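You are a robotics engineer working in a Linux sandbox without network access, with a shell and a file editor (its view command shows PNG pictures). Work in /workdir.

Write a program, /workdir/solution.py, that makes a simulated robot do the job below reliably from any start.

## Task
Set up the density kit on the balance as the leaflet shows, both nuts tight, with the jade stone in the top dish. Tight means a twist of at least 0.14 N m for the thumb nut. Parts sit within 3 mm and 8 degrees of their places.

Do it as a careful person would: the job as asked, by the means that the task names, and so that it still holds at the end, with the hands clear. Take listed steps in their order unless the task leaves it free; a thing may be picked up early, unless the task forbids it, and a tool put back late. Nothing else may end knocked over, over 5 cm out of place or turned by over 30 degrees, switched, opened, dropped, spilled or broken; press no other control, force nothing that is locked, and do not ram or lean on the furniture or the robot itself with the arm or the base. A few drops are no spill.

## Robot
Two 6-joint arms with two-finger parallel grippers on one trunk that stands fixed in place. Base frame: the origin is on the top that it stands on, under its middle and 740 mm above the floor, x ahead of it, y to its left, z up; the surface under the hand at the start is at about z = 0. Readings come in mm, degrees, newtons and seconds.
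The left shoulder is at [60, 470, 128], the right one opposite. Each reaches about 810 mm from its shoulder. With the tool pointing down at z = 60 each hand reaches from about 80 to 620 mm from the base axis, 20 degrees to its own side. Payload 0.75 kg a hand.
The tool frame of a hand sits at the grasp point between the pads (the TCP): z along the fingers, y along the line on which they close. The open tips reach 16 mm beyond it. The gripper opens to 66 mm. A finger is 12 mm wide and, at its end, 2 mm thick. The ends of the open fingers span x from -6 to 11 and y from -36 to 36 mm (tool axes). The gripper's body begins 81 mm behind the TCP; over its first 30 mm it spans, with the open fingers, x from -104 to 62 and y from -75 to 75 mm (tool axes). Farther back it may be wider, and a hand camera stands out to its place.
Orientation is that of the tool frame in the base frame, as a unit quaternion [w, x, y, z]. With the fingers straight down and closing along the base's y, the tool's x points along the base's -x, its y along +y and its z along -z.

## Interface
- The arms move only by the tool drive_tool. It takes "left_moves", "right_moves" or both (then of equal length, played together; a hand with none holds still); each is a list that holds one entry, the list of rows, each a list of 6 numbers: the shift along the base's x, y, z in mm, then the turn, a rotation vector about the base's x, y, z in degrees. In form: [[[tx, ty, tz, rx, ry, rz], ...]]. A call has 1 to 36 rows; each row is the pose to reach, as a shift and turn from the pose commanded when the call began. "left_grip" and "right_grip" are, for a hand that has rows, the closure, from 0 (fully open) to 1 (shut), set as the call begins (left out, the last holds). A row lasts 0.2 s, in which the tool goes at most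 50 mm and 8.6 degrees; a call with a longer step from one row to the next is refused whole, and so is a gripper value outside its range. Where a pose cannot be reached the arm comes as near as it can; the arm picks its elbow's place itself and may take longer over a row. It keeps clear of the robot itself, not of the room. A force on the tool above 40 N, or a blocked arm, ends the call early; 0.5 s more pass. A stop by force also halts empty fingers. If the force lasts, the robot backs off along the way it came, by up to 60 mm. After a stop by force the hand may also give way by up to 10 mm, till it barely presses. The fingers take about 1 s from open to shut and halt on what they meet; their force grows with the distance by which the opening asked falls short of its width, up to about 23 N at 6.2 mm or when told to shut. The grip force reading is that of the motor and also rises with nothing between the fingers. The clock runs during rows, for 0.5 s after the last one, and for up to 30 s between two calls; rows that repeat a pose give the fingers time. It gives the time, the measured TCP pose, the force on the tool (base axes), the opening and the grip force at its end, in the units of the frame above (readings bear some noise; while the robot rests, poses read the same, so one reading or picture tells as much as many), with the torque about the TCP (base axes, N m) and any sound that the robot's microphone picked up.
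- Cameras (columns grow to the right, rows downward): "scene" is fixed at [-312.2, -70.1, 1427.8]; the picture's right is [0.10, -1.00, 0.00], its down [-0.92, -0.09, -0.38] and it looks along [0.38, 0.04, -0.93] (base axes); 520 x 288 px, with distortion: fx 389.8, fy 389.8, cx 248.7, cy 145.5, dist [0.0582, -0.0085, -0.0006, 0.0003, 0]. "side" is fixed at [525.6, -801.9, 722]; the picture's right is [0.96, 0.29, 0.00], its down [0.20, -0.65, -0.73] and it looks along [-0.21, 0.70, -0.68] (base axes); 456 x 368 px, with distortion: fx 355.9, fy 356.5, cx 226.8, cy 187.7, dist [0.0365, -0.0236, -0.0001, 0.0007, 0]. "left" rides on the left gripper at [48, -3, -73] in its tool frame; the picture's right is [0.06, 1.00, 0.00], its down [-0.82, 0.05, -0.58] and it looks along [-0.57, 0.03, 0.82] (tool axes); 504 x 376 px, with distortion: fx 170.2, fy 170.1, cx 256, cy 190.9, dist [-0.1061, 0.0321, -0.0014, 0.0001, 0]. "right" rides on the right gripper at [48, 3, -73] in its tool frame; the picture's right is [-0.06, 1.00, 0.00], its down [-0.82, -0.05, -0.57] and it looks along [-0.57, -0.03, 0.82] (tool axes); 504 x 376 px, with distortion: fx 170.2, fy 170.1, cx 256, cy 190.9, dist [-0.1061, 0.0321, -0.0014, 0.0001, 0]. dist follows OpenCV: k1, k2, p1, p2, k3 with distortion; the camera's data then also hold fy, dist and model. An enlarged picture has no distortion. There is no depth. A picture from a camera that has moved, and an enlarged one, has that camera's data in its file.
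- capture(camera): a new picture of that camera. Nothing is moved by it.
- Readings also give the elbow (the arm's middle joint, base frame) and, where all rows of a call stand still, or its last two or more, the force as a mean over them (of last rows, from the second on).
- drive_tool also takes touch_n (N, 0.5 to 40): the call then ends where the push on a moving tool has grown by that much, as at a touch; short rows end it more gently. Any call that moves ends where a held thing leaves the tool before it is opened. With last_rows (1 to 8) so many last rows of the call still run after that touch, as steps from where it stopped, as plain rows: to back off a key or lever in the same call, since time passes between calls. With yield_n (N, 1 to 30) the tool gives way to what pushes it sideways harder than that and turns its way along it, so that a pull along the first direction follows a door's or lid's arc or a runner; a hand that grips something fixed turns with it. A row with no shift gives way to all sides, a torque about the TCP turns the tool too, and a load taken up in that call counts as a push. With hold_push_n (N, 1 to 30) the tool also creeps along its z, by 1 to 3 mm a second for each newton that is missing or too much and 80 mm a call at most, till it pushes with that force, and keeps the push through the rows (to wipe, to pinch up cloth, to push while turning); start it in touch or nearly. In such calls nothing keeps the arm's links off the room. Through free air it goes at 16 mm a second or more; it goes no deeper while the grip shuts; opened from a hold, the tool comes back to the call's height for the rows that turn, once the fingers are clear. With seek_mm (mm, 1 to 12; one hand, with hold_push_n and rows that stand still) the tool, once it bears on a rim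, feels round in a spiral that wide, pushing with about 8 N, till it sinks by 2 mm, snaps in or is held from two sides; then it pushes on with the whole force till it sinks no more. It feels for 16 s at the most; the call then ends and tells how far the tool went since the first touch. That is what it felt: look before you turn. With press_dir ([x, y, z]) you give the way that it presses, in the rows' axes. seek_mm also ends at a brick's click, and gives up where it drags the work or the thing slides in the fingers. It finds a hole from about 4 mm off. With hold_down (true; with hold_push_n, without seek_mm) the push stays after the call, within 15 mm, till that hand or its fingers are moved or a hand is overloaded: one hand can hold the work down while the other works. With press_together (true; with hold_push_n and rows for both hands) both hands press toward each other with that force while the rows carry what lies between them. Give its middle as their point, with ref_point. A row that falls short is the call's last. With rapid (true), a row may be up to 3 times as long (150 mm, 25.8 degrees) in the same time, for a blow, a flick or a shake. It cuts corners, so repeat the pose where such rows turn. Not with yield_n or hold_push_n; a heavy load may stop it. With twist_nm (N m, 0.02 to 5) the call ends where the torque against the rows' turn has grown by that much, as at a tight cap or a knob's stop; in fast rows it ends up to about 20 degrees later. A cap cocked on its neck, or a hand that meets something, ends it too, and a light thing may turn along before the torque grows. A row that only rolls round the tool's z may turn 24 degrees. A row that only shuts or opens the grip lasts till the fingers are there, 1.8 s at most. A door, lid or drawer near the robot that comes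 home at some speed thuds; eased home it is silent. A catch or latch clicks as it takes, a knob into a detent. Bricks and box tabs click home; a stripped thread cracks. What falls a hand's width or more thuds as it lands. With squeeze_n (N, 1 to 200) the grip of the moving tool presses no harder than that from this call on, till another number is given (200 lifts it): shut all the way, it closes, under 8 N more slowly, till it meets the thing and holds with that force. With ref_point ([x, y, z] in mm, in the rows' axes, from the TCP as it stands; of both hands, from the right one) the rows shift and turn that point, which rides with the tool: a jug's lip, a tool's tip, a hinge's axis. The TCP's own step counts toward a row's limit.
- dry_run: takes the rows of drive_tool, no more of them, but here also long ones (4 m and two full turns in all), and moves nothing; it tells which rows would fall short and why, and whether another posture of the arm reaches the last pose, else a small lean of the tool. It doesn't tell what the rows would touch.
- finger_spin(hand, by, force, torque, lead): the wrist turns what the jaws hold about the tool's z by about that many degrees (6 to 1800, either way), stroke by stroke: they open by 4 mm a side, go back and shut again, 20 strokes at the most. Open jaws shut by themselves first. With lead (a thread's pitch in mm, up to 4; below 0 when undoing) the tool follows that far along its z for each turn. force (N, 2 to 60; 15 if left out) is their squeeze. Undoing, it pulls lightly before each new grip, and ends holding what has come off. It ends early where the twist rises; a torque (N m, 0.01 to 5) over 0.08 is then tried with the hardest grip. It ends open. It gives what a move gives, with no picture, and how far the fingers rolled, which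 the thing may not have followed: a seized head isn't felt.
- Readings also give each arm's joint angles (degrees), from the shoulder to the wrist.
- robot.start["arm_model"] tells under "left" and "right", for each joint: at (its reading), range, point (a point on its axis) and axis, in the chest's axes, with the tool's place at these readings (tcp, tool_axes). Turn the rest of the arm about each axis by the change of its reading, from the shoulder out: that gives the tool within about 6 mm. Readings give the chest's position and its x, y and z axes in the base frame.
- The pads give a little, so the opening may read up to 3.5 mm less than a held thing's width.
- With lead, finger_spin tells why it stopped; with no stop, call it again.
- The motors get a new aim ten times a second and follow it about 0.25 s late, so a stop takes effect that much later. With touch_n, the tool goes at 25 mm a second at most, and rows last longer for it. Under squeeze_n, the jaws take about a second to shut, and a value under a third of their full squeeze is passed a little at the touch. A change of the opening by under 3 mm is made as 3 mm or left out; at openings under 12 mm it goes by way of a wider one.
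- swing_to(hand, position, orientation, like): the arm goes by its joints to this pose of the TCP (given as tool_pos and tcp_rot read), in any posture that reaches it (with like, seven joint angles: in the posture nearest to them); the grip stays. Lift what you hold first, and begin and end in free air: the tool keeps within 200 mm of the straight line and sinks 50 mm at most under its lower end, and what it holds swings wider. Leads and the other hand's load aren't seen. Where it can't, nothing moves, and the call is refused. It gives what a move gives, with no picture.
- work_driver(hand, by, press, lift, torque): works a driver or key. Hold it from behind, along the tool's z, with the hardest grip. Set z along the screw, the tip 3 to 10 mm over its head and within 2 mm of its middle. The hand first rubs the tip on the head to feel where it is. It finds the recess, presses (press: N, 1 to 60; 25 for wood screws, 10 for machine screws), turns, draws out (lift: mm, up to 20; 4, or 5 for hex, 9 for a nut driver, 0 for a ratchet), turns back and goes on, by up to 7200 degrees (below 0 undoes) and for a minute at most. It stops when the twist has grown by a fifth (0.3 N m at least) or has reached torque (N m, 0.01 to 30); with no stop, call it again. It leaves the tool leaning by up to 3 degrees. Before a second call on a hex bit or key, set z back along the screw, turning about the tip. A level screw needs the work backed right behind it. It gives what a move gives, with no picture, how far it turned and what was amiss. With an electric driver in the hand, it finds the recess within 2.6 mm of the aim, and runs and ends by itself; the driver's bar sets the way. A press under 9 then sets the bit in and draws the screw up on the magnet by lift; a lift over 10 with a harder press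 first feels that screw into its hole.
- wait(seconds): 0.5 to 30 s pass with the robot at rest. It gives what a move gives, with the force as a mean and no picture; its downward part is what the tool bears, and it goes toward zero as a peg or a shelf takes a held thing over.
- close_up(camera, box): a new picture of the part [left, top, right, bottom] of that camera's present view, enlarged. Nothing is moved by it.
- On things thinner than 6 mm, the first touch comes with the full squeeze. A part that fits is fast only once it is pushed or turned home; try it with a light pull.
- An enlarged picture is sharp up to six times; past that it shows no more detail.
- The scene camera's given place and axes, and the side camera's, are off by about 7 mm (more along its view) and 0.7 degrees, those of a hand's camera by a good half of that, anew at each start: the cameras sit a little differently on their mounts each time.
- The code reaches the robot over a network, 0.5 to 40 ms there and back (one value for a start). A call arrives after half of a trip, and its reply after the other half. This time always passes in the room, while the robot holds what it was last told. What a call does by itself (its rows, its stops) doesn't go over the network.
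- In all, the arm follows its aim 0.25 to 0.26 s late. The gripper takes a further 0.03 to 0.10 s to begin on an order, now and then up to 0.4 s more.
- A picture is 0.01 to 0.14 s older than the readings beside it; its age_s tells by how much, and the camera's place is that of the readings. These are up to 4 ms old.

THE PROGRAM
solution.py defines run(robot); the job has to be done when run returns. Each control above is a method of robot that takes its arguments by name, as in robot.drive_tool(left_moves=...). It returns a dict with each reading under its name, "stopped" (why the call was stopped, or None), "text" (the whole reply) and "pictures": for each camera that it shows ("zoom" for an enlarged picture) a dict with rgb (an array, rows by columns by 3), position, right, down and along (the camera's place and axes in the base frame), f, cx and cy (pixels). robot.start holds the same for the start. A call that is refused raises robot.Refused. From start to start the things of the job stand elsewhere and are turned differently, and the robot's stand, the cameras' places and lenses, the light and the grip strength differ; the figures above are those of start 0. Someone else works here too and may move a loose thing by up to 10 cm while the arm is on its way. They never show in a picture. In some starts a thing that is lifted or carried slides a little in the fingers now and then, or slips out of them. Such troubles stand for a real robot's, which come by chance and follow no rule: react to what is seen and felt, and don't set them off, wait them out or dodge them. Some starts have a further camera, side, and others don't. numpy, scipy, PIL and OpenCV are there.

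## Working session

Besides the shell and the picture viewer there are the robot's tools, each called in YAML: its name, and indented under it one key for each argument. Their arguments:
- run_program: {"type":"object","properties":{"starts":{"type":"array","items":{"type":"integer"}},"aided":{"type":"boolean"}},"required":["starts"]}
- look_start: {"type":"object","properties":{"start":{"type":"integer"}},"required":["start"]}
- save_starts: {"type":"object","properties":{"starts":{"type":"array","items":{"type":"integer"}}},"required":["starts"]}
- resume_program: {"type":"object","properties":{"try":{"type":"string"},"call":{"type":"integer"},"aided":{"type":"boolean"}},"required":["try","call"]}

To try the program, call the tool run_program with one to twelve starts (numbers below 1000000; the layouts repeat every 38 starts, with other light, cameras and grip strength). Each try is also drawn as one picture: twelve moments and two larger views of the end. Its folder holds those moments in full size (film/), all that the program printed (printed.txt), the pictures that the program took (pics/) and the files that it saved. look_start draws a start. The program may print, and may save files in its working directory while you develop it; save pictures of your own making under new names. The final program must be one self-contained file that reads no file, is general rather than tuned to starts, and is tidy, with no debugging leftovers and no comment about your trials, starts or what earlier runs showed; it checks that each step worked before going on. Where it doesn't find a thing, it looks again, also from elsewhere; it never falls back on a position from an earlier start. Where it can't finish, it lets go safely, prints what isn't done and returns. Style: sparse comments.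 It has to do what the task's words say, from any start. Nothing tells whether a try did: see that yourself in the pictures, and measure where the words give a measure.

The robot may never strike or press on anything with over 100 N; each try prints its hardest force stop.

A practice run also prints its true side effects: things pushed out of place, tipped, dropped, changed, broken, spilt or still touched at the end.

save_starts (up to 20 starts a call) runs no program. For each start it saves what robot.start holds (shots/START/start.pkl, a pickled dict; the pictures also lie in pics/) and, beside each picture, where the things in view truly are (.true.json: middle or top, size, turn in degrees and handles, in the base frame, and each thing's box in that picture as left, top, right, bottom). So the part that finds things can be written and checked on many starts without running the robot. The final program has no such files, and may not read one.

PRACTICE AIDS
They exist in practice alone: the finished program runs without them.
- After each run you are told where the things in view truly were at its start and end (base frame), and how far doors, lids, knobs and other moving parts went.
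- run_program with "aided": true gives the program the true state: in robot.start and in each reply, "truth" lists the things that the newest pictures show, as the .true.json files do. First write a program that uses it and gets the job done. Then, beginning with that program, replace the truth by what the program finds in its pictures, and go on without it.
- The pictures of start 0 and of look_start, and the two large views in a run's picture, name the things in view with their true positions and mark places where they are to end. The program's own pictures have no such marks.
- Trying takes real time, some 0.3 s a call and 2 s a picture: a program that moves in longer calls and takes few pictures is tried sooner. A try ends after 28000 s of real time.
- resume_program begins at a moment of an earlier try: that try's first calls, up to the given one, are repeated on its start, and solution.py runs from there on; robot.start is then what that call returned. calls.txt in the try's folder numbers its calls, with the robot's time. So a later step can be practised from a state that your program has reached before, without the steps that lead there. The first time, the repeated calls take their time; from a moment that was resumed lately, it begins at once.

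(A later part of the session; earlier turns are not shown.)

run_program:
  starts: [25,32,33,34,35,36,37,63,65,200,250,346]

```text
start 25: the program ran to its end; ended at 1563 s after 986 calls; force stops 0; side effects: none; picture: runs/039_start25/film.png
truly, at the start (base frame, mm): density balance middle [318.0, -24.0, 32.0], turned 92.0 degrees; dust collar middle [182.0, 65.0, 5.0], turned 103.0 degrees; weighing frame middle [388.0, 232.0, 76.0], turned -84.0 degrees; counterweight middle [472.0, 89.0, 6.0], turned -171.0 degrees; counterweight middle [174.0, -421.0, 6.0], turned -17.0 degrees; beaker bridge middle [64.0, 216.0, 28.0], turned -89.0 degrees; small beaker middle [292.0, 181.0, 35.0], turned -65.0 degrees; thermometer post middle [479.0, -76.0, 5.0], turned -34.0 degrees; thermometer middle [464.0, -283.0, 102.0], turned -92.0 degrees; cross bar middle [279.0, 305.0, 5.0], turned 102.0 degrees; basket hanger middle [461.0, -340.0, 86.0], turned -92.0 degrees; weighing dish middle [115.0, -96.0, 9.0], turned 97.0 degrees; jade stone middle [570.0, 217.0, 7.0], turned 11.0 degrees; thumb nut middle [353.0, -373.0, 7.0], turned 46.0 degrees; thumb nut middle [143.0, -304.0, 7.0], turned -133.0 degrees; leaflet middle [619.0, -50.0, 133.0], turned -90.0 degrees
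truly, at the end (base frame, mm): density balance middle [318.0, -24.0, 32.0], turned 92.0 degrees; dust collar middle [297.0, -25.0, 47.0], turned 90.0 degrees; weighing frame middle [298.0, -24.0, 129.0], turned -90.0 degrees; counterweight middle [297.0, 55.0, 71.0], turned 175.0 degrees; counterweight middle [298.0, -103.0, 71.0], turned -118.0 degrees; beaker bridge middle [297.0, -25.0, 64.0], turned -88.0 degrees; small beaker middle [298.0, -25.0, 110.0], turned -78.0 degrees; thermometer post middle [327.0, -23.0, 114.0], turned 92.0 degrees; thermometer middle [316.0, -24.0, 127.0], turned -89.0 degrees; cross bar middle [298.0, -25.0, 187.0], turned 90.0 degrees; basket hanger middle [298.0, -25.0, 149.0], turned -22.0 degrees; weighing dish middle [299.0, -25.0, 210.0], turned 111.0 degrees; jade stone middle [299.0, -25.0, 220.0], turned -52.0 degrees; thumb nut middle [298.0, -74.0, 198.0], turned -117.0 degrees; thumb nut middle [297.0, 26.0, 198.0], turned -28.0 degrees; parts holder middle [469.0, -289.0, 64.0], turned -93.0 degrees
Trouble: the weight has turned in the fingers
The nut is tight: the twist reads 0.22 N m.
The nut is tight: the twist reads 0.18 N m.
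Trouble: the right arm was stopped: stopped in row 8 (right hand): the held thing left the tool; the commanded pose is now the measured one
The density kit is set up.

start 32: the program ran to its end; ended at 1473 s after 882 calls; force stops 0; side effects: none; picture: runs/039_start32/film.png
truly, at the start (base frame, mm): density balance middle [330.0, -57.0, 32.0], turned -94.0 degrees; dust collar middle [144.0, 19.0, 5.0], turned 71.0 degrees; weighing frame middle [456.0, 157.0, 76.0], turned -87.0 degrees; counterweight middle [215.0, -385.0, 6.0], turned 106.0 degrees; counterweight middle [225.0, -205.0, 6.0], turned -51.0 degrees; beaker bridge middle [193.0, 199.0, 28.0], turned 5.0 degrees; small beaker middle [299.0, 380.0, 35.0], turned 12.0 degrees; thermometer post middle [305.0, 117.0, 5.0], turned 16.0 degrees; thermometer middle [381.0, -284.0, 102.0], turned -61.0 degrees; cross bar middle [337.0, 244.0, 5.0], turned 134.0 degrees; basket hanger middle [408.0, -334.0, 86.0], turned -61.0 degrees; weighing dish middle [116.0, -305.0, 9.0], turned -140.0 degrees; jade stone middle [224.0, 76.0, 7.0], turned -10.0 degrees; thumb nut middle [295.0, -437.0, 7.0], turned 14.0 degrees; thumb nut middle [293.0, -237.0, 7.0], turned 100.0 degrees; parts holder middle [388.0, -285.0, 64.0], turned -61.0 degrees
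truly, at the end (base frame, mm): density balance middle [330.0, -57.0, 32.0], turned -94.0 degrees; dust collar middle [349.0, -59.0, 47.0], turned 51.0 degrees; weighing frame middle [350.0, -59.0, 129.0], turned -95.0 degrees; counterweight middle [342.0, -137.0, 71.0], turned -95.0 degrees; counterweight middle [357.0, 20.0, 71.0], turned -103.0 degrees; beaker bridge middle [350.0, -59.0, 64.0], turned -94.0 degrees; small beaker middle [350.0, -60.0, 110.0], turned -67.0 degrees; thermometer post middle [320.0, -57.0, 114.0], turned -94.0 degrees; thermometer middle [332.0, -58.0, 127.0], turned -63.0 degrees; cross bar middle [350.0, -59.0, 187.0], turned -95.0 degrees; basket hanger middle [350.0, -59.0, 149.0], turned -17.0 degrees; weighing dish middle [350.0, -59.0, 210.0], turned -161.0 degrees; jade stone middle [349.0, -59.0, 220.0], turned -49.0 degrees; thumb nut middle [355.0, -9.0, 198.0], turned 143.0 degrees; thumb nut middle [345.0, -109.0, 198.0], turned -145.0 degrees; parts holder middle [389.0, -285.0, 64.0], turned -61.0 degrees
Trouble: the right arm was stopped: stopped in row 9 (right hand): the held thing left the tool; the commanded pose is now the measured one
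The nut is tight: the twist reads 0.20 N m.
The nut is tight: the twist reads 0.23 N m.
The density kit is set up.

start 33: the program ran to its end; ended at 1758 s after 1366 calls; force stops 0; side effects: none; picture: runs/039_start33/film.png
truly, at the start (base frame, mm): density balance middle [351.0, -80.0, 32.0], turned -2.0 degrees; dust collar middle [184.0, -35.0, 5.0], turned 101.0 degrees; weighing frame middle [391.0, 170.0, 76.0], turned -114.0 degrees; counterweight middle [291.0, -259.0, 6.0], turned -45.0 degrees; counterweight middle [204.0, -228.0, 6.0], turned -49.0 degrees; beaker bridge middle [239.0, 282.0, 28.0], turned 5.0 degrees; small beaker middle [54.0, 185.0, 35.0], turned -90.0 degrees; thermometer post middle [177.0, -333.0, 5.0], turned 171.0 degrees; thermometer middle [379.0, -299.0, 102.0], turned -69.0 degrees; cross bar middle [207.0, 125.0, 5.0], turned 110.0 degrees; basket hanger middle [400.0, -352.0, 86.0], turned -69.0 degrees; weighing dish middle [244.0, -359.0, 9.0], turned 92.0 degrees; jade stone middle [111.0, -124.0, 7.0], turned -98.0 degrees; thumb nut middle [38.0, -118.0, 7.0], turned 139.0 degrees; thumb nut middle [185.0, -546.0, 7.0], turned 141.0 degrees; parts holder middle [386.0, -301.0, 64.0], turned -69.0 degrees
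truly, at the end (base frame, mm): density balance middle [351.0, -80.0, 32.0], turned -2.0 degrees; dust collar middle [352.0, -60.0, 47.0], turned 83.0 degrees; weighing frame middle [352.0, -60.0, 129.0], turned 176.0 degrees; counterweight middle [431.0, -66.0, 71.0], turned 114.0 degrees; counterweight middle [273.0, -54.0, 71.0], turned -9.0 degrees; beaker bridge middle [352.0, -60.0, 64.0], turned -2.0 degrees; small beaker middle [353.0, -60.0, 110.0], turned -109.0 degrees; thermometer post middle [351.0, -90.0, 114.0], turned -3.0 degrees; thermometer middle [352.0, -78.0, 127.0], turned -32.0 degrees; cross bar middle [352.0, -60.0, 187.0], turned -5.0 degrees; basket hanger middle [352.0, -59.0, 149.0], turned -19.0 degrees; weighing dish middle [352.0, -59.0, 210.0], turned 147.0 degrees; jade stone middle [353.0, -59.0, 220.0], turned -116.0 degrees; thumb nut middle [302.0, -56.0, 198.0], turned -104.0 degrees; thumb nut middle [402.0, -64.0, 198.0], turned 48.0 degrees; parts holder middle [386.0, -301.0, 64.0], turned -69.0 degrees
Trouble: the beaker is not where it was
The nut is tight: the twist reads 0.18 N m.
Trouble: the nut is not to be found
The nut is tight: the twist reads 0.29 N m.
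The density kit is set up.

start 34: the program ran to its end; ended at 1471 s after 961 calls; force stops 0; side effects: none; picture: runs/039_start34/film.png
truly, at the start (base frame, mm): density balance middle [297.0, -121.0, 32.0], turned -92.0 degrees; dust collar middle [306.0, -415.0, 5.0], turned 145.0 degrees; weighing frame middle [400.0, 175.0, 76.0], turned -91.0 degrees; counterweight middle [145.0, -213.0, 6.0], turned -61.0 degrees; counterweight middle [220.0, -372.0, 6.0], turned 82.0 degrees; beaker bridge middle [175.0, 58.0, 28.0], turned -63.0 degrees; small beaker middle [306.0, 119.0, 35.0], turned -70.0 degrees; thermometer post middle [435.0, -88.0, 5.0], turned 5.0 degrees; thermometer middle [402.0, -384.0, 102.0], turned -68.0 degrees; cross bar middle [292.0, 378.0, 5.0], turned -115.0 degrees; basket hanger middle [423.0, -436.0, 86.0], turned -68.0 degrees; weighing dish middle [137.0, -146.0, 9.0], turned -110.0 degrees; jade stone middle [455.0, 39.0, 7.0], turned 8.0 degrees; thumb nut middle [108.0, -89.0, 7.0], turned -114.0 degrees; thumb nut middle [210.0, -314.0, 7.0], turned -47.0 degrees; leaflet middle [588.0, -36.0, 133.0], turned -90.0 degrees
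truly, at the end (base frame, mm): density balance middle [297.0, -121.0, 32.0], turned -92.0 degrees; dust collar middle [317.0, -121.0, 47.0], turned 130.0 degrees; weighing frame middle [317.0, -121.0, 129.0], turned -93.0 degrees; counterweight middle [312.0, -200.0, 71.0], turned 56.0 degrees; counterweight middle [321.0, -43.0, 71.0], turned 125.0 degrees; beaker bridge middle [317.0, -121.0, 64.0], turned -92.0 degrees; small beaker middle [318.0, -121.0, 110.0], turned -72.0 degrees; thermometer post middle [287.0, -120.0, 114.0], turned -93.0 degrees; thermometer middle [300.0, -121.0, 127.0], turned -62.0 degrees; cross bar middle [317.0, -121.0, 187.0], turned -93.0 degrees; basket hanger middle [316.0, -121.0, 149.0], turned -33.0 degrees; weighing dish middle [316.0, -121.0, 210.0], turned -173.0 degrees; jade stone middle [316.0, -122.0, 220.0], turned -41.0 degrees; thumb nut middle [314.0, -171.0, 198.0], turned -80.0 degrees; thumb nut middle [320.0, -71.0, 198.0], turned 70.0 degrees; parts holder middle [410.0, -386.0, 64.0], turned -68.0 degrees
Trouble: the left arm was stopped: stopped in row 9 (left hand): the held thing left the tool; the commanded pose is now the measured one
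The nut is tight: the twist reads 0.22 N m.
The nut is tight: the twist reads 0.17 N m.
The density kit is set up.

start 35: the program ran to its end; ended at 1487 s after 919 calls; force stops 0; side effects: none; picture: runs/039_start35/film.png
truly, at the start (base frame, mm): density balance middle [240.0, 20.0, 32.0], turned 3.0 degrees; dust collar middle [408.0, 19.0, 5.0], turned -58.0 degrees; weighing frame middle [343.0, 277.0, 76.0], turned -91.0 degrees; counterweight middle [202.0, -348.0, 6.0], turned -129.0 degrees; counterweight middle [87.0, -6.0, 6.0], turned 95.0 degrees; beaker bridge middle [230.0, 169.0, 28.0], turned -94.0 degrees; small beaker middle [65.0, 152.0, 35.0], turned -31.0 degrees; thermometer post middle [314.0, -144.0, 5.0], turned -124.0 degrees; thermometer middle [362.0, -286.0, 102.0], turned -71.0 degrees; cross bar middle [225.0, 336.0, 5.0], turned -122.0 degrees; basket hanger middle [381.0, -340.0, 86.0], turned -71.0 degrees; weighing dish middle [213.0, -437.0, 9.0], turned 142.0 degrees; jade stone middle [185.0, 232.0, 7.0], turned -15.0 degrees; thumb nut middle [282.0, -385.0, 7.0], turned -164.0 degrees; thumb nut middle [92.0, -242.0, 7.0], turned 47.0 degrees; leaflet middle [563.0, 11.0, 133.0], turned -91.0 degrees
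truly, at the end (base frame, mm): density balance middle [240.0, 20.0, 32.0], turned 3.0 degrees; dust collar middle [239.0, 40.0, 47.0], turned -111.0 degrees; weighing frame middle [239.0, 40.0, 129.0], turned -179.0 degrees; counterweight middle [159.0, 38.0, 71.0], turned -39.0 degrees; counterweight middle [318.0, 40.0, 71.0], turned 94.0 degrees; beaker bridge middle [238.0, 40.0, 64.0], turned -177.0 degrees; small beaker middle [238.0, 41.0, 110.0], turned 16.0 degrees; thermometer post middle [240.0, 10.0, 114.0], turned 3.0 degrees; thermometer middle [239.0, 21.0, 127.0], turned -39.0 degrees; cross bar middle [239.0, 39.0, 187.0], turned 1.0 degrees; basket hanger middle [239.0, 39.0, 149.0], turned -14.0 degrees; weighing dish middle [239.0, 39.0, 210.0], turned 83.0 degrees; jade stone middle [239.0, 38.0, 220.0], turned -43.0 degrees; thumb nut middle [189.0, 39.0, 198.0], turned -12.0 degrees; thumb nut middle [289.0, 40.0, 198.0], turned 107.0 degrees; parts holder middle [370.0, -289.0, 64.0], turned -71.0 degrees
Trouble: the collar is not where it was
The nut is tight: the twist reads 0.25 N m.
The nut is tight: the twist reads 0.27 N m.
The density kit is set up.

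start 36: the program ran to its end; ended at 1357 s after 790 calls; force stops 0; side effects: none; picture: runs/039_start36/film.png
truly, at the start (base frame, mm): density balance middle [217.0, 89.0, 32.0], turned -82.0 degrees; dust collar middle [212.0, -199.0, 5.0], turned 98.0 degrees; weighing frame middle [454.0, 255.0, 76.0], turned -80.0 degrees; counterweight middle [108.0, -76.0, 6.0], turned 2.0 degrees; counterweight middle [429.0, -273.0, 6.0], turned 168.0 degrees; beaker bridge middle [444.0, 76.0, 28.0], turned 3.0 degrees; small beaker middle [232.0, 531.0, 35.0], turned -90.0 degrees; thermometer post middle [121.0, -319.0, 5.0], turned -45.0 degrees; thermometer middle [463.0, -115.0, 102.0], turned -96.0 degrees; cross bar middle [224.0, 309.0, 5.0], turned 99.0 degrees; basket hanger middle [457.0, -171.0, 86.0], turned -96.0 degrees; weighing dish middle [302.0, -242.0, 9.0], turned -9.0 degrees; jade stone middle [40.0, 242.0, 7.0], turned 92.0 degrees; thumb nut middle [101.0, -179.0, 7.0], turned 118.0 degrees; thumb nut middle [222.0, -104.0, 7.0], turned 29.0 degrees; parts holder middle [468.0, -120.0, 64.0], turned -96.0 degrees
truly, at the end (base frame, mm): density balance middle [217.0, 89.0, 32.0], turned -82.0 degrees; dust collar middle [237.0, 92.0, 47.0], turned 61.0 degrees; weighing frame middle [237.0, 91.0, 129.0], turned -84.0 degrees; counterweight middle [228.0, 170.0, 71.0], turned 66.0 degrees; counterweight middle [246.0, 13.0, 71.0], turned 142.0 degrees; beaker bridge middle [237.0, 91.0, 64.0], turned 98.0 degrees; small beaker middle [236.0, 91.0, 110.0], turned -51.0 degrees; thermometer post middle [207.0, 87.0, 114.0], turned -81.0 degrees; thermometer middle [218.0, 89.0, 127.0], turned -109.0 degrees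; cross bar middle [237.0, 91.0, 187.0], turned 96.0 degrees; basket hanger middle [237.0, 92.0, 149.0], turned -84.0 degrees; weighing dish middle [237.0, 92.0, 210.0], turned 56.0 degrees; jade stone middle [238.0, 91.0, 220.0], turned 114.0 degrees; thumb nut middle [242.0, 42.0, 198.0], turned -147.0 degrees; thumb nut middle [231.0, 141.0, 198.0], turned 135.0 degrees
The nut is tight: the twist reads 0.20 N m.
The nut is tight: the twist reads 0.21 N m.
The density kit is set up.

start 37: the program ran to its end; ended at 1406 s after 965 calls; force stops 0; side effects: none; picture: runs/039_start37/film.png
truly, at the start (base frame, mm): density balance middle [299.0, -83.0, 32.0], turned -93.0 degrees; dust collar middle [456.0, -117.0, 5.0], turned 118.0 degrees; weighing frame middle [438.0, 193.0, 76.0], turned -66.0 degrees; counterweight middle [69.0, -271.0, 6.0], turned -80.0 degrees; counterweight middle [228.0, -481.0, 6.0], turned 132.0 degrees; beaker bridge middle [198.0, 85.0, 28.0], turned -77.0 degrees; small beaker middle [73.0, 116.0, 35.0], turned -41.0 degrees; thermometer post middle [185.0, -383.0, 5.0], turned 17.0 degrees; thermometer middle [366.0, -326.0, 102.0], turned -77.0 degrees; cross bar middle [308.0, 392.0, 5.0], turned 117.0 degrees; basket hanger middle [379.0, -381.0, 86.0], turned -77.0 degrees; weighing dish middle [158.0, -250.0, 9.0], turned -168.0 degrees; jade stone middle [237.0, 178.0, 7.0], turned 67.0 degrees; thumb nut middle [269.0, -261.0, 7.0], turned -147.0 degrees; thumb nut middle [287.0, -448.0, 7.0], turned 178.0 degrees; leaflet middle [607.0, -47.0, 133.0], turned -89.0 degrees
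truly, at the end (base frame, mm): density balance middle [299.0, -83.0, 32.0], turned -93.0 degrees; dust collar middle [319.0, -85.0, 47.0], turned 130.0 degrees; weighing frame middle [319.0, -84.0, 129.0], turned -95.0 degrees; counterweight middle [312.0, -162.0, 71.0], turned 6.0 degrees; counterweight middle [326.0, -5.0, 71.0], turned -8.0 degrees; beaker bridge middle [319.0, -84.0, 64.0], turned -93.0 degrees; small beaker middle [319.0, -83.0, 110.0], turned -134.0 degrees; thermometer post middle [290.0, -82.0, 114.0], turned -92.0 degrees; thermometer middle [302.0, -82.0, 127.0], turned -76.0 degrees; cross bar middle [319.0, -84.0, 187.0], turned 84.0 degrees; basket hanger middle [319.0, -84.0, 149.0], turned -37.0 degrees; weighing dish middle [318.0, -84.0, 210.0], turned 142.0 degrees; jade stone middle [318.0, -85.0, 220.0], turned 45.0 degrees; thumb nut middle [315.0, -134.0, 198.0], turned 1.0 degrees; thumb nut middle [323.0, -34.0, 198.0], turned -28.0 degrees; parts holder middle [373.0, -329.0, 64.0], turned -77.0 degrees
The nut is tight: the twist reads 0.21 N m.
The nut is tight: the twist reads 0.18 N m.
The density kit is set up.

start 63: the program ran to its end; ended at 1449 s after 887 calls; force stops 0; side effects: none; picture: runs/039_start63/film.png
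truly, at the start (base frame, mm): density balance middle [318.0, -24.0, 32.0], turned 92.0 degrees; dust collar middle [182.0, 65.0, 5.0], turned 103.0 degrees; weighing frame middle [388.0, 232.0, 76.0], turned -84.0 degrees; counterweight middle [472.0, 89.0, 6.0], turned -171.0 degrees; counterweight middle [174.0, -421.0, 6.0], turned -17.0 degrees; beaker bridge middle [64.0, 216.0, 28.0], turned -89.0 degrees; small beaker middle [292.0, 181.0, 35.0], turned -65.0 degrees; thermometer post middle [479.0, -76.0, 5.0], turned -34.0 degrees; thermometer middle [464.0, -283.0, 102.0], turned -92.0 degrees; cross bar middle [279.0, 305.0, 5.0], turned 102.0 degrees; basket hanger middle [461.0, -340.0, 86.0], turned -92.0 degrees; weighing dish middle [115.0, -96.0, 9.0], turned 97.0 degrees; jade stone middle [570.0, 217.0, 7.0], turned 11.0 degrees; thumb nut middle [353.0, -373.0, 7.0], turned 46.0 degrees; thumb nut middle [143.0, -304.0, 7.0], turned -133.0 degrees; leaflet middle [619.0, -50.0, 133.0], turned -90.0 degrees
truly, at the end (base frame, mm): density balance middle [318.0, -24.0, 32.0], turned 92.0 degrees; dust collar middle [298.0, -25.0, 47.0], turned 90.0 degrees; weighing frame middle [298.0, -24.0, 129.0], turned -90.0 degrees; counterweight middle [298.0, 55.0, 71.0], turned 174.0 degrees; counterweight middle [298.0, -103.0, 71.0], turned -123.0 degrees; beaker bridge middle [297.0, -24.0, 64.0], turned -88.0 degrees; small beaker middle [297.0, -24.0, 110.0], turned -63.0 degrees; thermometer post middle [327.0, -23.0, 114.0], turned 90.0 degrees; thermometer middle [316.0, -22.0, 127.0], turned -88.0 degrees; cross bar middle [298.0, -25.0, 187.0], turned 91.0 degrees; basket hanger middle [298.0, -24.0, 149.0], turned -29.0 degrees;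 weighing dish middle [298.0, -24.0, 210.0], turned 113.0 degrees; jade stone middle [298.0, -24.0, 220.0], turned -50.0 degrees; thumb nut middle [298.0, -74.0, 198.0], turned 75.0 degrees; thumb nut middle [297.0, 26.0, 198.0], turned -81.0 degrees; parts holder middle [470.0, -288.0, 64.0], turned -92.0 degrees
The nut is tight: the twist reads 0.23 N m.
The nut is tight: the twist reads 0.25 N m.
The density kit is set up.

start 65: the program ran to its end; ended at 1313 s after 788 calls; force stops 0; side effects: none; picture: runs/039_start65/film.png
truly, at the start (base frame, mm): density balance middle [281.0, -76.0, 32.0], turned -81.0 degrees; dust collar middle [262.0, -231.0, 5.0], turned -27.0 degrees; weighing frame middle [442.0, 169.0, 76.0], turned -109.0 degrees; counterweight middle [45.0, -101.0, 6.0], turned -68.0 degrees; counterweight middle [371.0, -452.0, 6.0], turned -77.0 degrees; beaker bridge middle [200.0, 249.0, 28.0], turned 89.0 degrees; small beaker middle [278.0, 101.0, 35.0], turned -171.0 degrees; thermometer post middle [444.0, 0.0, 5.0], turned -68.0 degrees; thermometer middle [427.0, -279.0, 102.0], turned -90.0 degrees; cross bar middle [359.0, 274.0, 5.0], turned -92.0 degrees; basket hanger middle [428.0, -336.0, 86.0], turned -90.0 degrees; weighing dish middle [523.0, -400.0, 9.0], turned 147.0 degrees; jade stone middle [190.0, 342.0, 7.0], turned -140.0 degrees; thumb nut middle [462.0, -115.0, 7.0], turned -80.0 degrees; thumb nut middle [231.0, -309.0, 7.0], turned -76.0 degrees; leaflet middle [600.0, -71.0, 133.0], turned -90.0 degrees
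truly, at the end (base frame, mm): density balance middle [281.0, -76.0, 32.0], turned -81.0 degrees; dust collar middle [300.0, -73.0, 47.0], turned -33.0 degrees; weighing frame middle [301.0, -73.0, 129.0], turned -83.0 degrees; counterweight middle [291.0, 5.0, 71.0], turned -1.0 degrees; counterweight middle [311.0, -152.0, 71.0], turned -86.0 degrees; beaker bridge middle [301.0, -73.0, 64.0], turned -81.0 degrees; small beaker middle [302.0, -73.0, 110.0], turned 108.0 degrees; thermometer post middle [272.0, -77.0, 114.0], turned -81.0 degrees; thermometer middle [283.0, -76.0, 127.0], turned -82.0 degrees; cross bar middle [301.0, -74.0, 187.0], turned -83.0 degrees; basket hanger middle [302.0, -73.0, 149.0], turned -53.0 degrees; weighing dish middle [302.0, -73.0, 210.0], turned 109.0 degrees; jade stone middle [302.0, -73.0, 220.0], turned 106.0 degrees; thumb nut middle [307.0, -123.0, 198.0], turned 5.0 degrees; thumb nut middle [294.0, -23.0, 198.0], turned 70.0 degrees; parts holder middle [433.0, -284.0, 64.0], turned -90.0 degrees
The nut is tight: the twist reads 0.26 N m.
The nut is tight: the twist reads 0.20 N m.
The density kit is set up.

start 200: the program ran to its end; ended at 1395 s after 900 calls; force stops 0; side effects: none; picture: runs/039_start200/film.png
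truly, at the start (base frame, mm): density balance middle [181.0, -73.0, 32.0], turned 176.0 degrees; dust collar middle [53.0, 103.0, 5.0], turned 149.0 degrees; weighing frame middle [332.0, 231.0, 76.0], turned -90.0 degrees; counterweight middle [268.0, -272.0, 6.0], turned 67.0 degrees; counterweight middle [414.0, -135.0, 6.0], turned -46.0 degrees; beaker bridge middle [215.0, 149.0, 28.0], turned -84.0 degrees; small beaker middle [447.0, 302.0, 35.0], turned 151.0 degrees; thermometer post middle [369.0, -343.0, 5.0], turned 59.0 degrees; thermometer middle [337.0, -193.0, 102.0], turned -88.0 degrees; cross bar middle [237.0, 299.0, 5.0], turned -84.0 degrees; basket hanger middle [339.0, -250.0, 86.0], turned -88.0 degrees; weighing dish middle [152.0, -293.0, 9.0], turned -155.0 degrees; jade stone middle [102.0, 212.0, 7.0], turned 29.0 degrees; thumb nut middle [387.0, 34.0, 7.0], turned -22.0 degrees; thumb nut middle [94.0, -319.0, 7.0], turned 92.0 degrees; parts holder middle [343.0, -198.0, 64.0], turned -88.0 degrees
truly, at the end (base frame, mm): density balance middle [181.0, -73.0, 32.0], turned 176.0 degrees; dust collar middle [180.0, -93.0, 47.0], turned 129.0 degrees; weighing frame middle [180.0, -93.0, 129.0], turned 174.0 degrees; counterweight middle [101.0, -85.0, 71.0], turned 152.0 degrees; counterweight middle [259.0, -101.0, 71.0], turned -128.0 degrees; beaker bridge middle [180.0, -93.0, 64.0], turned 176.0 degrees; small beaker middle [181.0, -93.0, 110.0], turned 144.0 degrees; thermometer post middle [183.0, -63.0, 114.0], turned 177.0 degrees; thermometer middle [182.0, -74.0, 127.0], turned -49.0 degrees; cross bar middle [180.0, -94.0, 187.0], turned 174.0 degrees; basket hanger middle [179.0, -93.0, 149.0], turned -51.0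 degrees; weighing dish middle [179.0, -93.0, 210.0], turned -119.0 degrees; jade stone middle [181.0, -95.0, 220.0], turned -22.0 degrees; thumb nut middle [130.0, -88.0, 198.0], turned 110.0 degrees; thumb nut middle [230.0, -98.0, 198.0], turned 122.0 degrees; parts holder middle [342.0, -199.0, 64.0], turned -88.0 degrees
Trouble: the nut is not where it was
The nut is tight: the twist reads 0.18 N m.
The nut is tight: the twist reads 0.19 N m.
The density kit is set up.

start 250: the program ran to its end; ended at 1371 s after 900 calls; force stops 0; side effects: none; picture: runs/039_start250/film.png
truly, at the start (base frame, mm): density balance middle [369.0, 26.0, 32.0], turned 6.0 degrees; dust collar middle [318.0, -286.0, 5.0], turned 120.0 degrees; weighing frame middle [393.0, 341.0, 76.0], turned -86.0 degrees; counterweight middle [127.0, -52.0, 6.0], turned 33.0 degrees; counterweight middle [222.0, -193.0, 6.0], turned -98.0 degrees; beaker bridge middle [297.0, 188.0, 28.0], turned -101.0 degrees; small beaker middle [146.0, 129.0, 35.0], turned -95.0 degrees; thermometer post middle [170.0, -314.0, 5.0], turned -137.0 degrees; thermometer middle [431.0, -184.0, 102.0], turned -110.0 degrees; cross bar middle [247.0, 505.0, 5.0], turned -105.0 degrees; basket hanger middle [412.0, -238.0, 86.0], turned -110.0 degrees; weighing dish middle [238.0, -124.0, 9.0], turned 33.0 degrees; jade stone middle [445.0, 246.0, 7.0], turned -163.0 degrees; thumb nut middle [104.0, 71.0, 7.0], turned -112.0 degrees; thumb nut middle [203.0, 47.0, 7.0], turned 103.0 degrees; parts holder middle [435.0, -191.0, 64.0], turned -110.0 degrees
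truly, at the end (base frame, mm): density balance middle [369.0, 26.0, 32.0], turned 6.0 degrees; dust collar middle [367.0, 46.0, 47.0], turned 116.0 degrees; weighing frame middle [367.0, 46.0, 129.0], turned -176.0 degrees; counterweight middle [289.0, 41.0, 71.0], turned -159.0 degrees; counterweight middle [446.0, 51.0, 71.0], turned -168.0 degrees; beaker bridge middle [367.0, 46.0, 64.0], turned -174.0 degrees; small beaker middle [367.0, 47.0, 110.0], turned 30.0 degrees; thermometer post middle [370.0, 17.0, 114.0], turned 6.0 degrees; thermometer middle [368.0, 29.0, 127.0], turned -84.0 degrees; cross bar middle [367.0, 46.0, 187.0], turned -176.0 degrees; basket hanger middle [367.0, 46.0, 149.0], turned -116.0 degrees; weighing dish middle [367.0, 45.0, 210.0], turned 50.0 degrees; jade stone middle [368.0, 46.0, 220.0], turned 155.0 degrees; thumb nut middle [318.0, 43.0, 198.0], turned 57.0 degrees; thumb nut middle [417.0, 49.0, 198.0], turned 119.0 degrees; parts holder middle [435.0, -192.0, 64.0], turned -109.0 degrees
Trouble: the collar is not where it was
The nut is tight: the twist reads 0.23 N m.
The nut is tight: the twist reads 0.18 N m.
The density kit is set up.

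start 346: the program ran to its end; ended at 1506 s after 1202 calls; force stops 0; side effects: none; picture: runs/039_start346/film.png
truly, at the start (base frame, mm): density balance middle [349.0, -59.0, 32.0], turned 6.0 degrees; dust collar middle [206.0, -450.0, 5.0], turned 169.0 degrees; weighing frame middle [411.0, 228.0, 76.0], turned -85.0 degrees; counterweight middle [56.0, -66.0, 6.0], turned 150.0 degrees; counterweight middle [112.0, -226.0, 6.0], turned 69.0 degrees; beaker bridge middle [161.0, 89.0, 28.0], turned 15.0 degrees; small beaker middle [150.0, 278.0, 35.0], turned -79.0 degrees; thermometer post middle [258.0, -315.0, 5.0], turned -150.0 degrees; thermometer middle [414.0, -290.0, 102.0], turned -90.0 degrees; cross bar middle [313.0, 212.0, 5.0], turned 123.0 degrees; basket hanger middle [414.0, -347.0, 86.0], turned -90.0 degrees; weighing dish middle [543.0, -359.0, 9.0], turned 66.0 degrees; jade stone middle [525.0, 237.0, 7.0], turned 132.0 degrees; thumb nut middle [359.0, -289.0, 7.0], turned -26.0 degrees; thumb nut middle [185.0, -354.0, 7.0], turned 57.0 degrees; leaflet middle [600.0, -86.0, 133.0], turned -91.0 degrees
truly, at the end (base frame, mm): density balance middle [349.0, -59.0, 32.0], turned 6.0 degrees; dust collar middle [347.0, -40.0, 47.0], turned 130.0 degrees; weighing frame middle [347.0, -40.0, 129.0], turned -176.0 degrees; counterweight middle [426.0, -34.0, 71.0], turned -162.0 degrees; counterweight middle [269.0, -45.0, 71.0], turned 164.0 degrees; beaker bridge middle [348.0, -39.0, 64.0], turned 6.0 degrees; small beaker middle [348.0, -39.0, 110.0], turned -19.0 degrees; thermometer post middle [351.0, -69.0, 114.0], turned 5.0 degrees; thermometer middle [351.0, -57.0, 127.0], turned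 -55.0 degrees; cross bar middle [347.0, -39.0, 187.0], turned 4.0 degrees; basket hanger middle [347.0, -39.0, 149.0], turned -41.0 degrees; weighing dish middle [348.0, -39.0, 210.0], turned 10.0 degrees; jade stone middle [348.0, -42.0, 220.0], turned 79.0 degrees; thumb nut middle [397.0, -36.0, 198.0], turned 69.0 degrees; thumb nut middle [297.0, -43.0, 198.0], turned -174.0 degrees; parts holder middle [419.0, -296.0, 64.0], turned -89.0 degrees
The nut is tight: the twist reads 0.25 N m.
The nut is tight: the twist reads 0.27 N m.
The density kit is set up.
```

```bash
cd /workdir && cmp solution.py tmp/final_13b.py && echo same && wc -l solution.py && ls -d runs/039_* && ls runs/039_start32
```

```text
same
2628 solution.py
runs/039_start200
runs/039_start25
runs/039_start250
runs/039_start32
runs/039_start33
runs/039_start34
runs/039_start346
runs/039_start35
runs/039_start36
runs/039_start37
runs/039_start63
runs/039_start65
calls.txt
film
film.png
pics
printed.txt
solution.py
```

View /workdir/runs/039_start32/film.png

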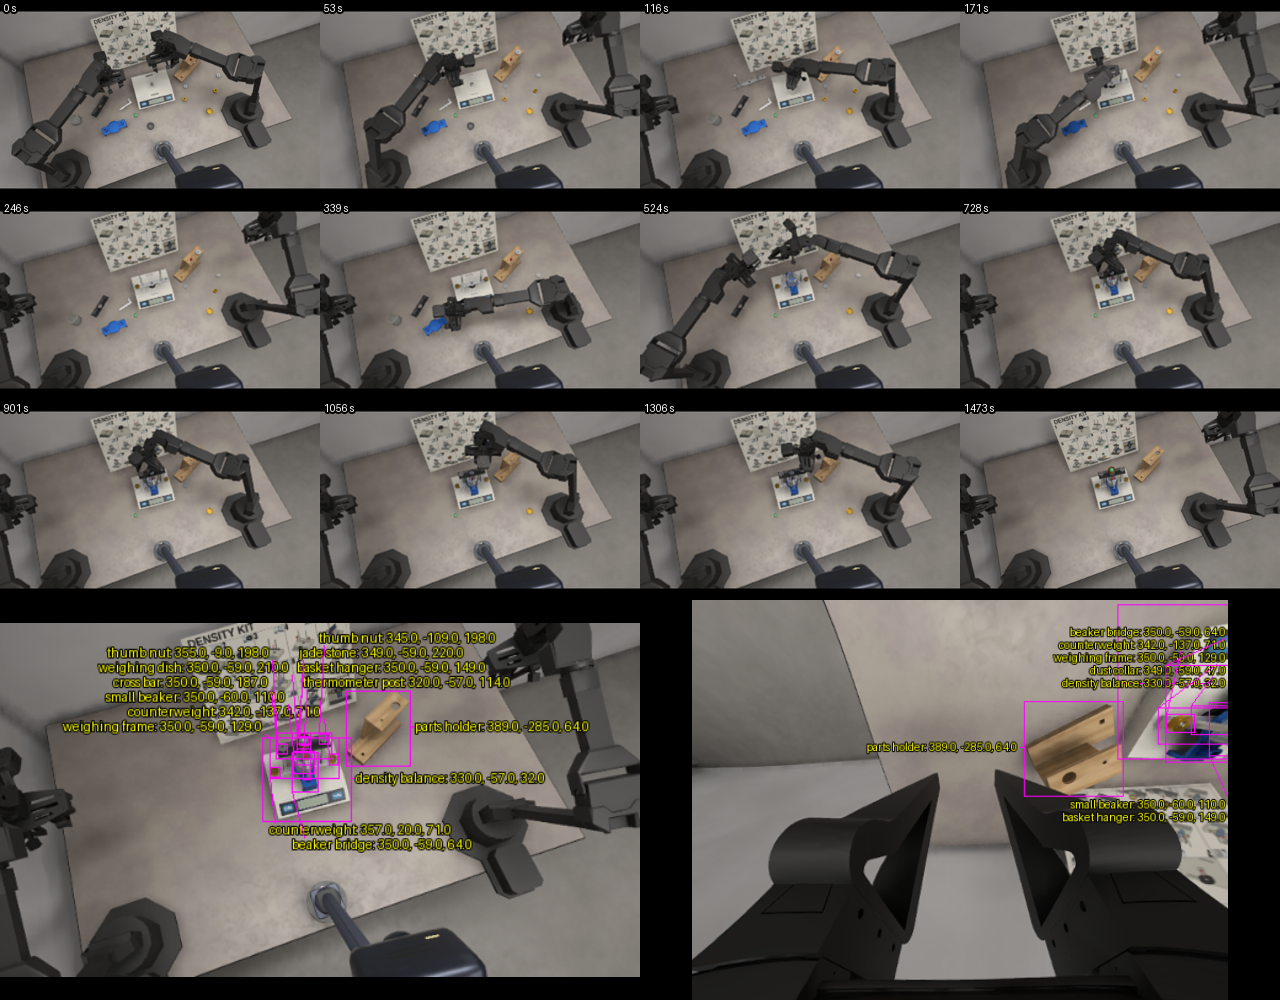

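View /workdir/runs/039_start346/film.png

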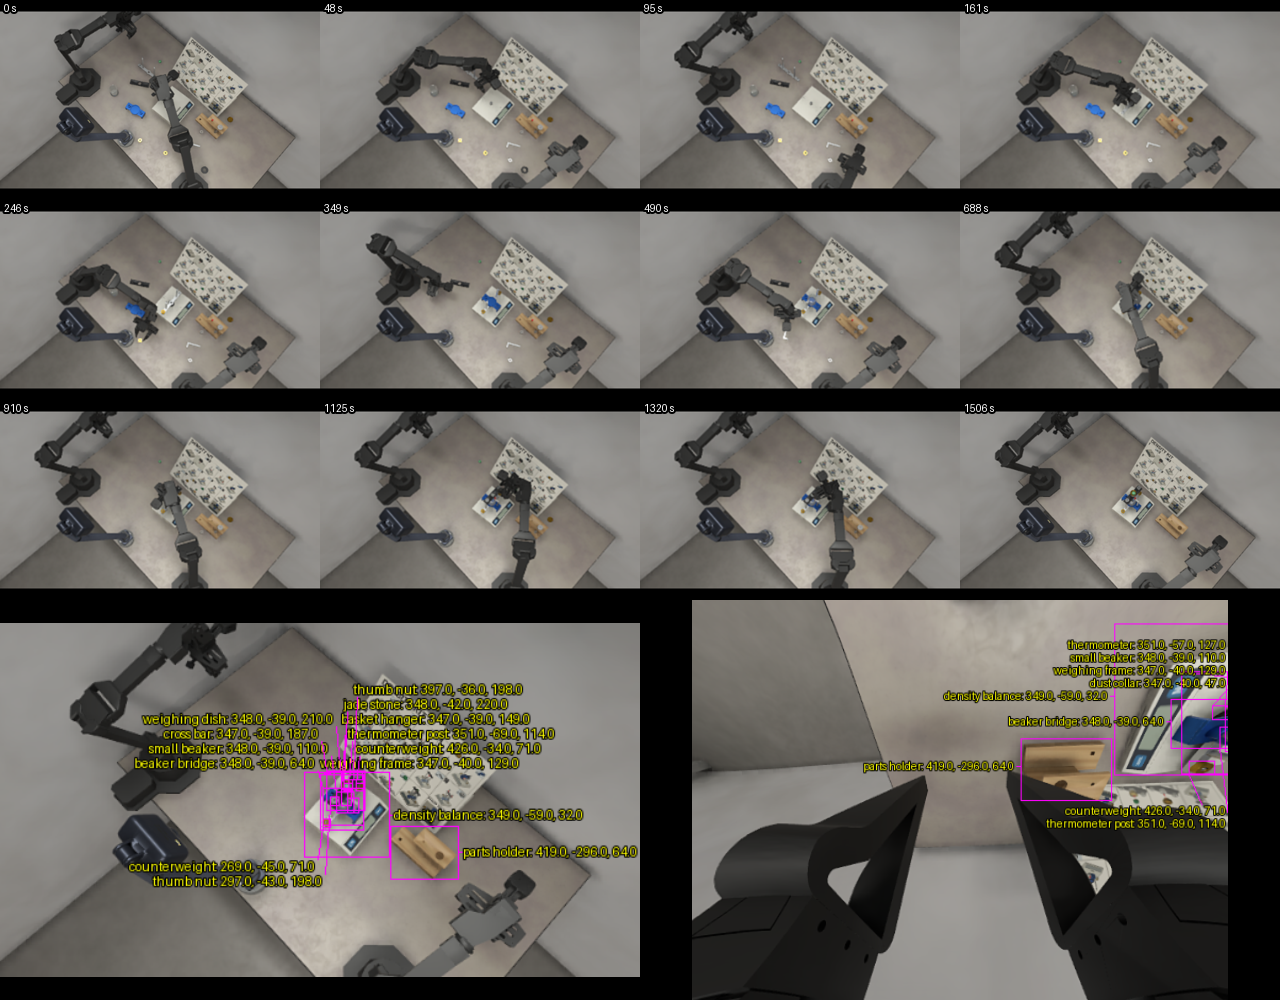

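```bash
cd /workdir && for d in runs/039_start*; do echo "== $d"; cat $d/printed.txt | cut -c1-220; cmp $d/solution.py solution.py; done
```

```text
== runs/039_start200
Trouble: the nut is not where it was
The nut is tight: the twist reads 0.18 N m.
The nut is tight: the twist reads 0.19 N m.
The density kit is set up.
== runs/039_start25
Trouble: the weight has turned in the fingers
The nut is tight: the twist reads 0.22 N m.
The nut is tight: the twist reads 0.18 N m.
Trouble: the right arm was stopped: stopped in row 8 (right hand): the held thing left the tool; the commanded pose is now the measured one
The density kit is set up.
== runs/039_start250
Trouble: the collar is not where it was
The nut is tight: the twist reads 0.23 N m.
The nut is tight: the twist reads 0.18 N m.
The density kit is set up.
== runs/039_start32
Trouble: the right arm was stopped: stopped in row 9 (right hand): the held thing left the tool; the commanded pose is now the measured one
The nut is tight: the twist reads 0.20 N m.
The nut is tight: the twist reads 0.23 N m.
The density kit is set up.
== runs/039_start33
Trouble: the beaker is not where it was
The nut is tight: the twist reads 0.18 N m.
Trouble: the nut is not to be found
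The nut is tight: the twist reads 0.29 N m.
The density kit is set up.
== runs/039_start34
Trouble: the left arm was stopped: stopped in row 9 (left hand): the held thing left the tool; the commanded pose is now the measured one
The nut is tight: the twist reads 0.22 N m.
The nut is tight: the twist reads 0.17 N m.
The density kit is set up.
== runs/039_start346
The nut is tight: the twist reads 0.25 N m.
The nut is tight: the twist reads 0.27 N m.
The density kit is set up.
== runs/039_start35
Trouble: the collar is not where it was
The nut is tight: the twist reads 0.25 N m.
The nut is tight: the twist reads 0.27 N m.
The density kit is set up.
== runs/039_start36
The nut is tight: the twist reads 0.20 N m.
The nut is tight: the twist reads 0.21 N m.
The density kit is set up.
== runs/039_start37
The nut is tight: the twist reads 0.21 N m.
The nut is tight: the twist reads 0.18 N m.
The density kit is set up.
== runs/039_start63
The nut is tight: the twist reads 0.23 N m.
The nut is tight: the twist reads 0.25 N m.
The density kit is set up.
== runs/039_start65
The nut is tight: the twist reads 0.26 N m.
The nut is tight: the twist reads 0.20 N m.
The density kit is set up.
```

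```bash
cd /workdir && grep -n "twist" solution.py | head -40; n=$(grep -n "The nut is tight" solution.py | head -1 | cut -d: -f1); sed -n "$((n-75)),$((n+12))p" solution.py
```

```text
452:def twist(x):
456:def untwist(T):
461:    """Shift of the outline along its normals for a small twist of the shape in its own frame."""
533:    T = T0 @ twist(x0)
545:        x, H = solve_edges(J, at, sure, w * share, info, untwist(inv(T) @ T0), spreads)
546:        T = T @ twist(x)
548:    off = untwist(inv(T0) @ T)
608:    """Turns a twist in the frame T into the same motion in the outer frame."""
877:        """How the state's errors twist the node, in its own frame, against the base."""
897:        self.learn(self.between(node, base), H, H @ untwist(inv(node.on(base)) @ wanted))
911:    """The covariance of twists in the frame pivot, as twists in the frame T."""
934:        self.local = self.local @ twist(step[self.slot])
957:        """Whether a nut has surely borne the full twist."""
1145:    def twist(self):
1677:            found.pull = (found.H + np.linalg.inv(cov)) @ untwist(inv(node.pose) @ found.T)
1850:        thing.located, f.pull = True, f.H @ untwist(inv(f.flat) @ f.T)
1863:NUT_SQUEEZE = 24  # the fingers slip before the twist overloads the frame's pin
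2133:        off = untwist(inv(G @ shift(4, 0, 10)) @ inv(thing.local) @ shift(4, 0, 10))
2211:        return base.pose @ seat @ shift(z=height) @ twist(aside) @ inv(arm.held.local)
2307:            resists = a > 0 and arm.twist > 0.09 or nut.firm
2314:                nut.firm += sum(arm.twist > limit for limit in (first, 0.24, 0.275))
2328:                print('The nut is tight: the twist reads %.2f N m.' % arm.twist)
            if aloft:
                idle, press = max(idle, arm.push), max(press, 0.6 * min(now - low, 6))
            else:
                touches, high = arm.push > idle + 2.5, max(now - level, 0)
                press = np.clip(press + 0.35 * (idle + 4 - arm.push) + 0.6 * high * (not touches), 0, 12)
                if level == s.gate and -1.5 < now - level < (6 if touches else 1.5):
                    self.touch_rim(arm.held, base, seat, s)
                    miss, _ = self.stance(arm.held, base, seat, s)
                trust = 0.7 if touches else 0.45 * (high < 1.5)
                odds = odds * (1 - trust * np.exp(-((GRID - miss[:2]) ** 2).sum(1) / (2 * s.slack ** 2)))
            bias += (0.5 if k == 0 else max(0.4, 0.8 - 0.1 * k)) * np.clip(miss - aside, -2.5, 2.5)
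            aloft = level > s.gate - 2 and norm((miss - aside)[:2]) > 1.6 + 0.1 * k
        return False

    def insert(self, arm, base, seat, s):
        thing = arm.held
        self.go(arm, self.over(arm, base, seat, s.gate + 22))
        if not self.see_seat(arm, base, seat, s, whole=True, jolt=4):
            self.find_again(arm, base.root)
            self.go(arm, self.over(arm, base, seat, s.gate + 22))
        self.see_seat(arm, base, seat, s)
        self.slide(arm, self.over(arm, base, seat, s.gate + 6), 0.3)
        if s.name == 'jade':
            for height in (4, 0):
                self.see_seat(arm, base, seat, s)
                self.settle(arm, self.over(arm, base, seat, height), TIPS, (0.9, 0.9, 0.8, 2, 2, 4))
        elif not self.tap(arm, base, seat, s):
            arm.misses.append(self.over(arm, base, seat, 0))
            self.draw_out(arm, base.pose @ seat, self.stance(thing, base, seat, s)[1], s.gate + 22)
            raise Trouble('the %s does not go in' % thing.name)

    def find_again(self, arm, thing):
        """Follow the balance or the holder, with all that is on it, when it has been moved."""
        for owner in (arm, self.eyes):
            if self.eyes.match(thing, self.eyes.picture(owner, bounds(thing, 100)), owner, spread(35, 35, 1, 0, 0, 10)):
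                return
        raise Trouble('the %s is not where it was' % thing.name)

    # ------------------------------------------------------------ the nuts
    def swivel(self, arm, X, H, start, end, **options):
        """Turn the tool, at H on the pose X, clockwise down the thread; gives how far it went."""
        before, path = arm.hand.pose, [arm.q]
        for a in np.linspace(start, end, int(abs(end - start) / 5) + 2)[1:]:
            q = ik(arm.base, X @ shift(z=-PITCH * a / 360) @ rz(-a) @ H, path[-1])
            if q is None:
                break
            path.append(q)
        arm.follow(path, **options)
        return wrap(-yaw_of(arm.hand.pose @ inv(before)) - 155) + 155

    def stroke(self, arm, nut, X, span):
        """One clockwise stroke, in short steps where the nut may come home; gives how far it went."""
        H, a, least = inv(X) @ arm.hand.pose, 0, arm.width - 1.7
        while a < span and arm.gripping and arm.width > least and not nut.tight:
            resists = a > 0 and arm.twist > 0.09 or nut.firm
            end = min(span, a + max(FULL_TURN - 50 - nut.turned, 6 if resists else 13))
            nut.turned += self.swivel(arm, X, H, a, end, free=False)
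            a = end
            if nut.turned > 0.9 * FULL_TURN and arm.gripping:
                # The reading includes the wrist's friction. The fingers may slip before the higher ones are reached.
                first = 0.2 if nut.turned < FULL_TURN + 200 and not nut.firm else 0.17
                nut.firm += sum(arm.twist > limit for limit in (first, 0.24, 0.275))
        return a

    def screw(self, arm, base, seat, G):
        """Run the held nut down its thread stroke by stroke, and tighten it."""
        nut = arm.held
        nut.hang_on(base)
        arm.held = None
        for _ in range(60):
            X = base.pose @ seat @ pose((inv(seat) @ nut.local)[:3, 3])
            span = self.plan.arc(arm, nut, X, G, 36)
            arm.grip(0, NUT_SQUEEZE)
            turned = self.stroke(arm, nut, X, span)
            if nut.tight:
                print('The nut is tight: the twist reads %.2f N m.' % arm.twist)
                self.slide(arm, raised(arm.hand.pose, -1.5), 0.2, free=False)
            arm.relax()
            arm.grip(36)
            depth = THREAD * min(nut.turned / FULL_TURN, 1)
            nut.put(base, seat @ shift(z=-depth), spread(0.25, 0.25, 0.5, 0.5, 0.5, 0.1))
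            if nut.tight:
                return self.back_off(arm, 30)
            if span < 20 or nut.turned > 2 * FULL_TURN:
                break
            self.swivel(arm, nut.pose, G, turned, 0)
            pic, _ = self.see_kit(arm, corners(nut.pose, (-35, 35), (-25, 25), (-12, 20)))
            if not self.eyes.match(nut, pic, arm, spread(1, 1, 1.5, 1, 1, 0.1)):
```

```bash
cd /workdir && grep -n -i "twist\|torque" runs/039_start34/calls.txt | cut -c1-330 | tail -50
```

```text
(no output)
```

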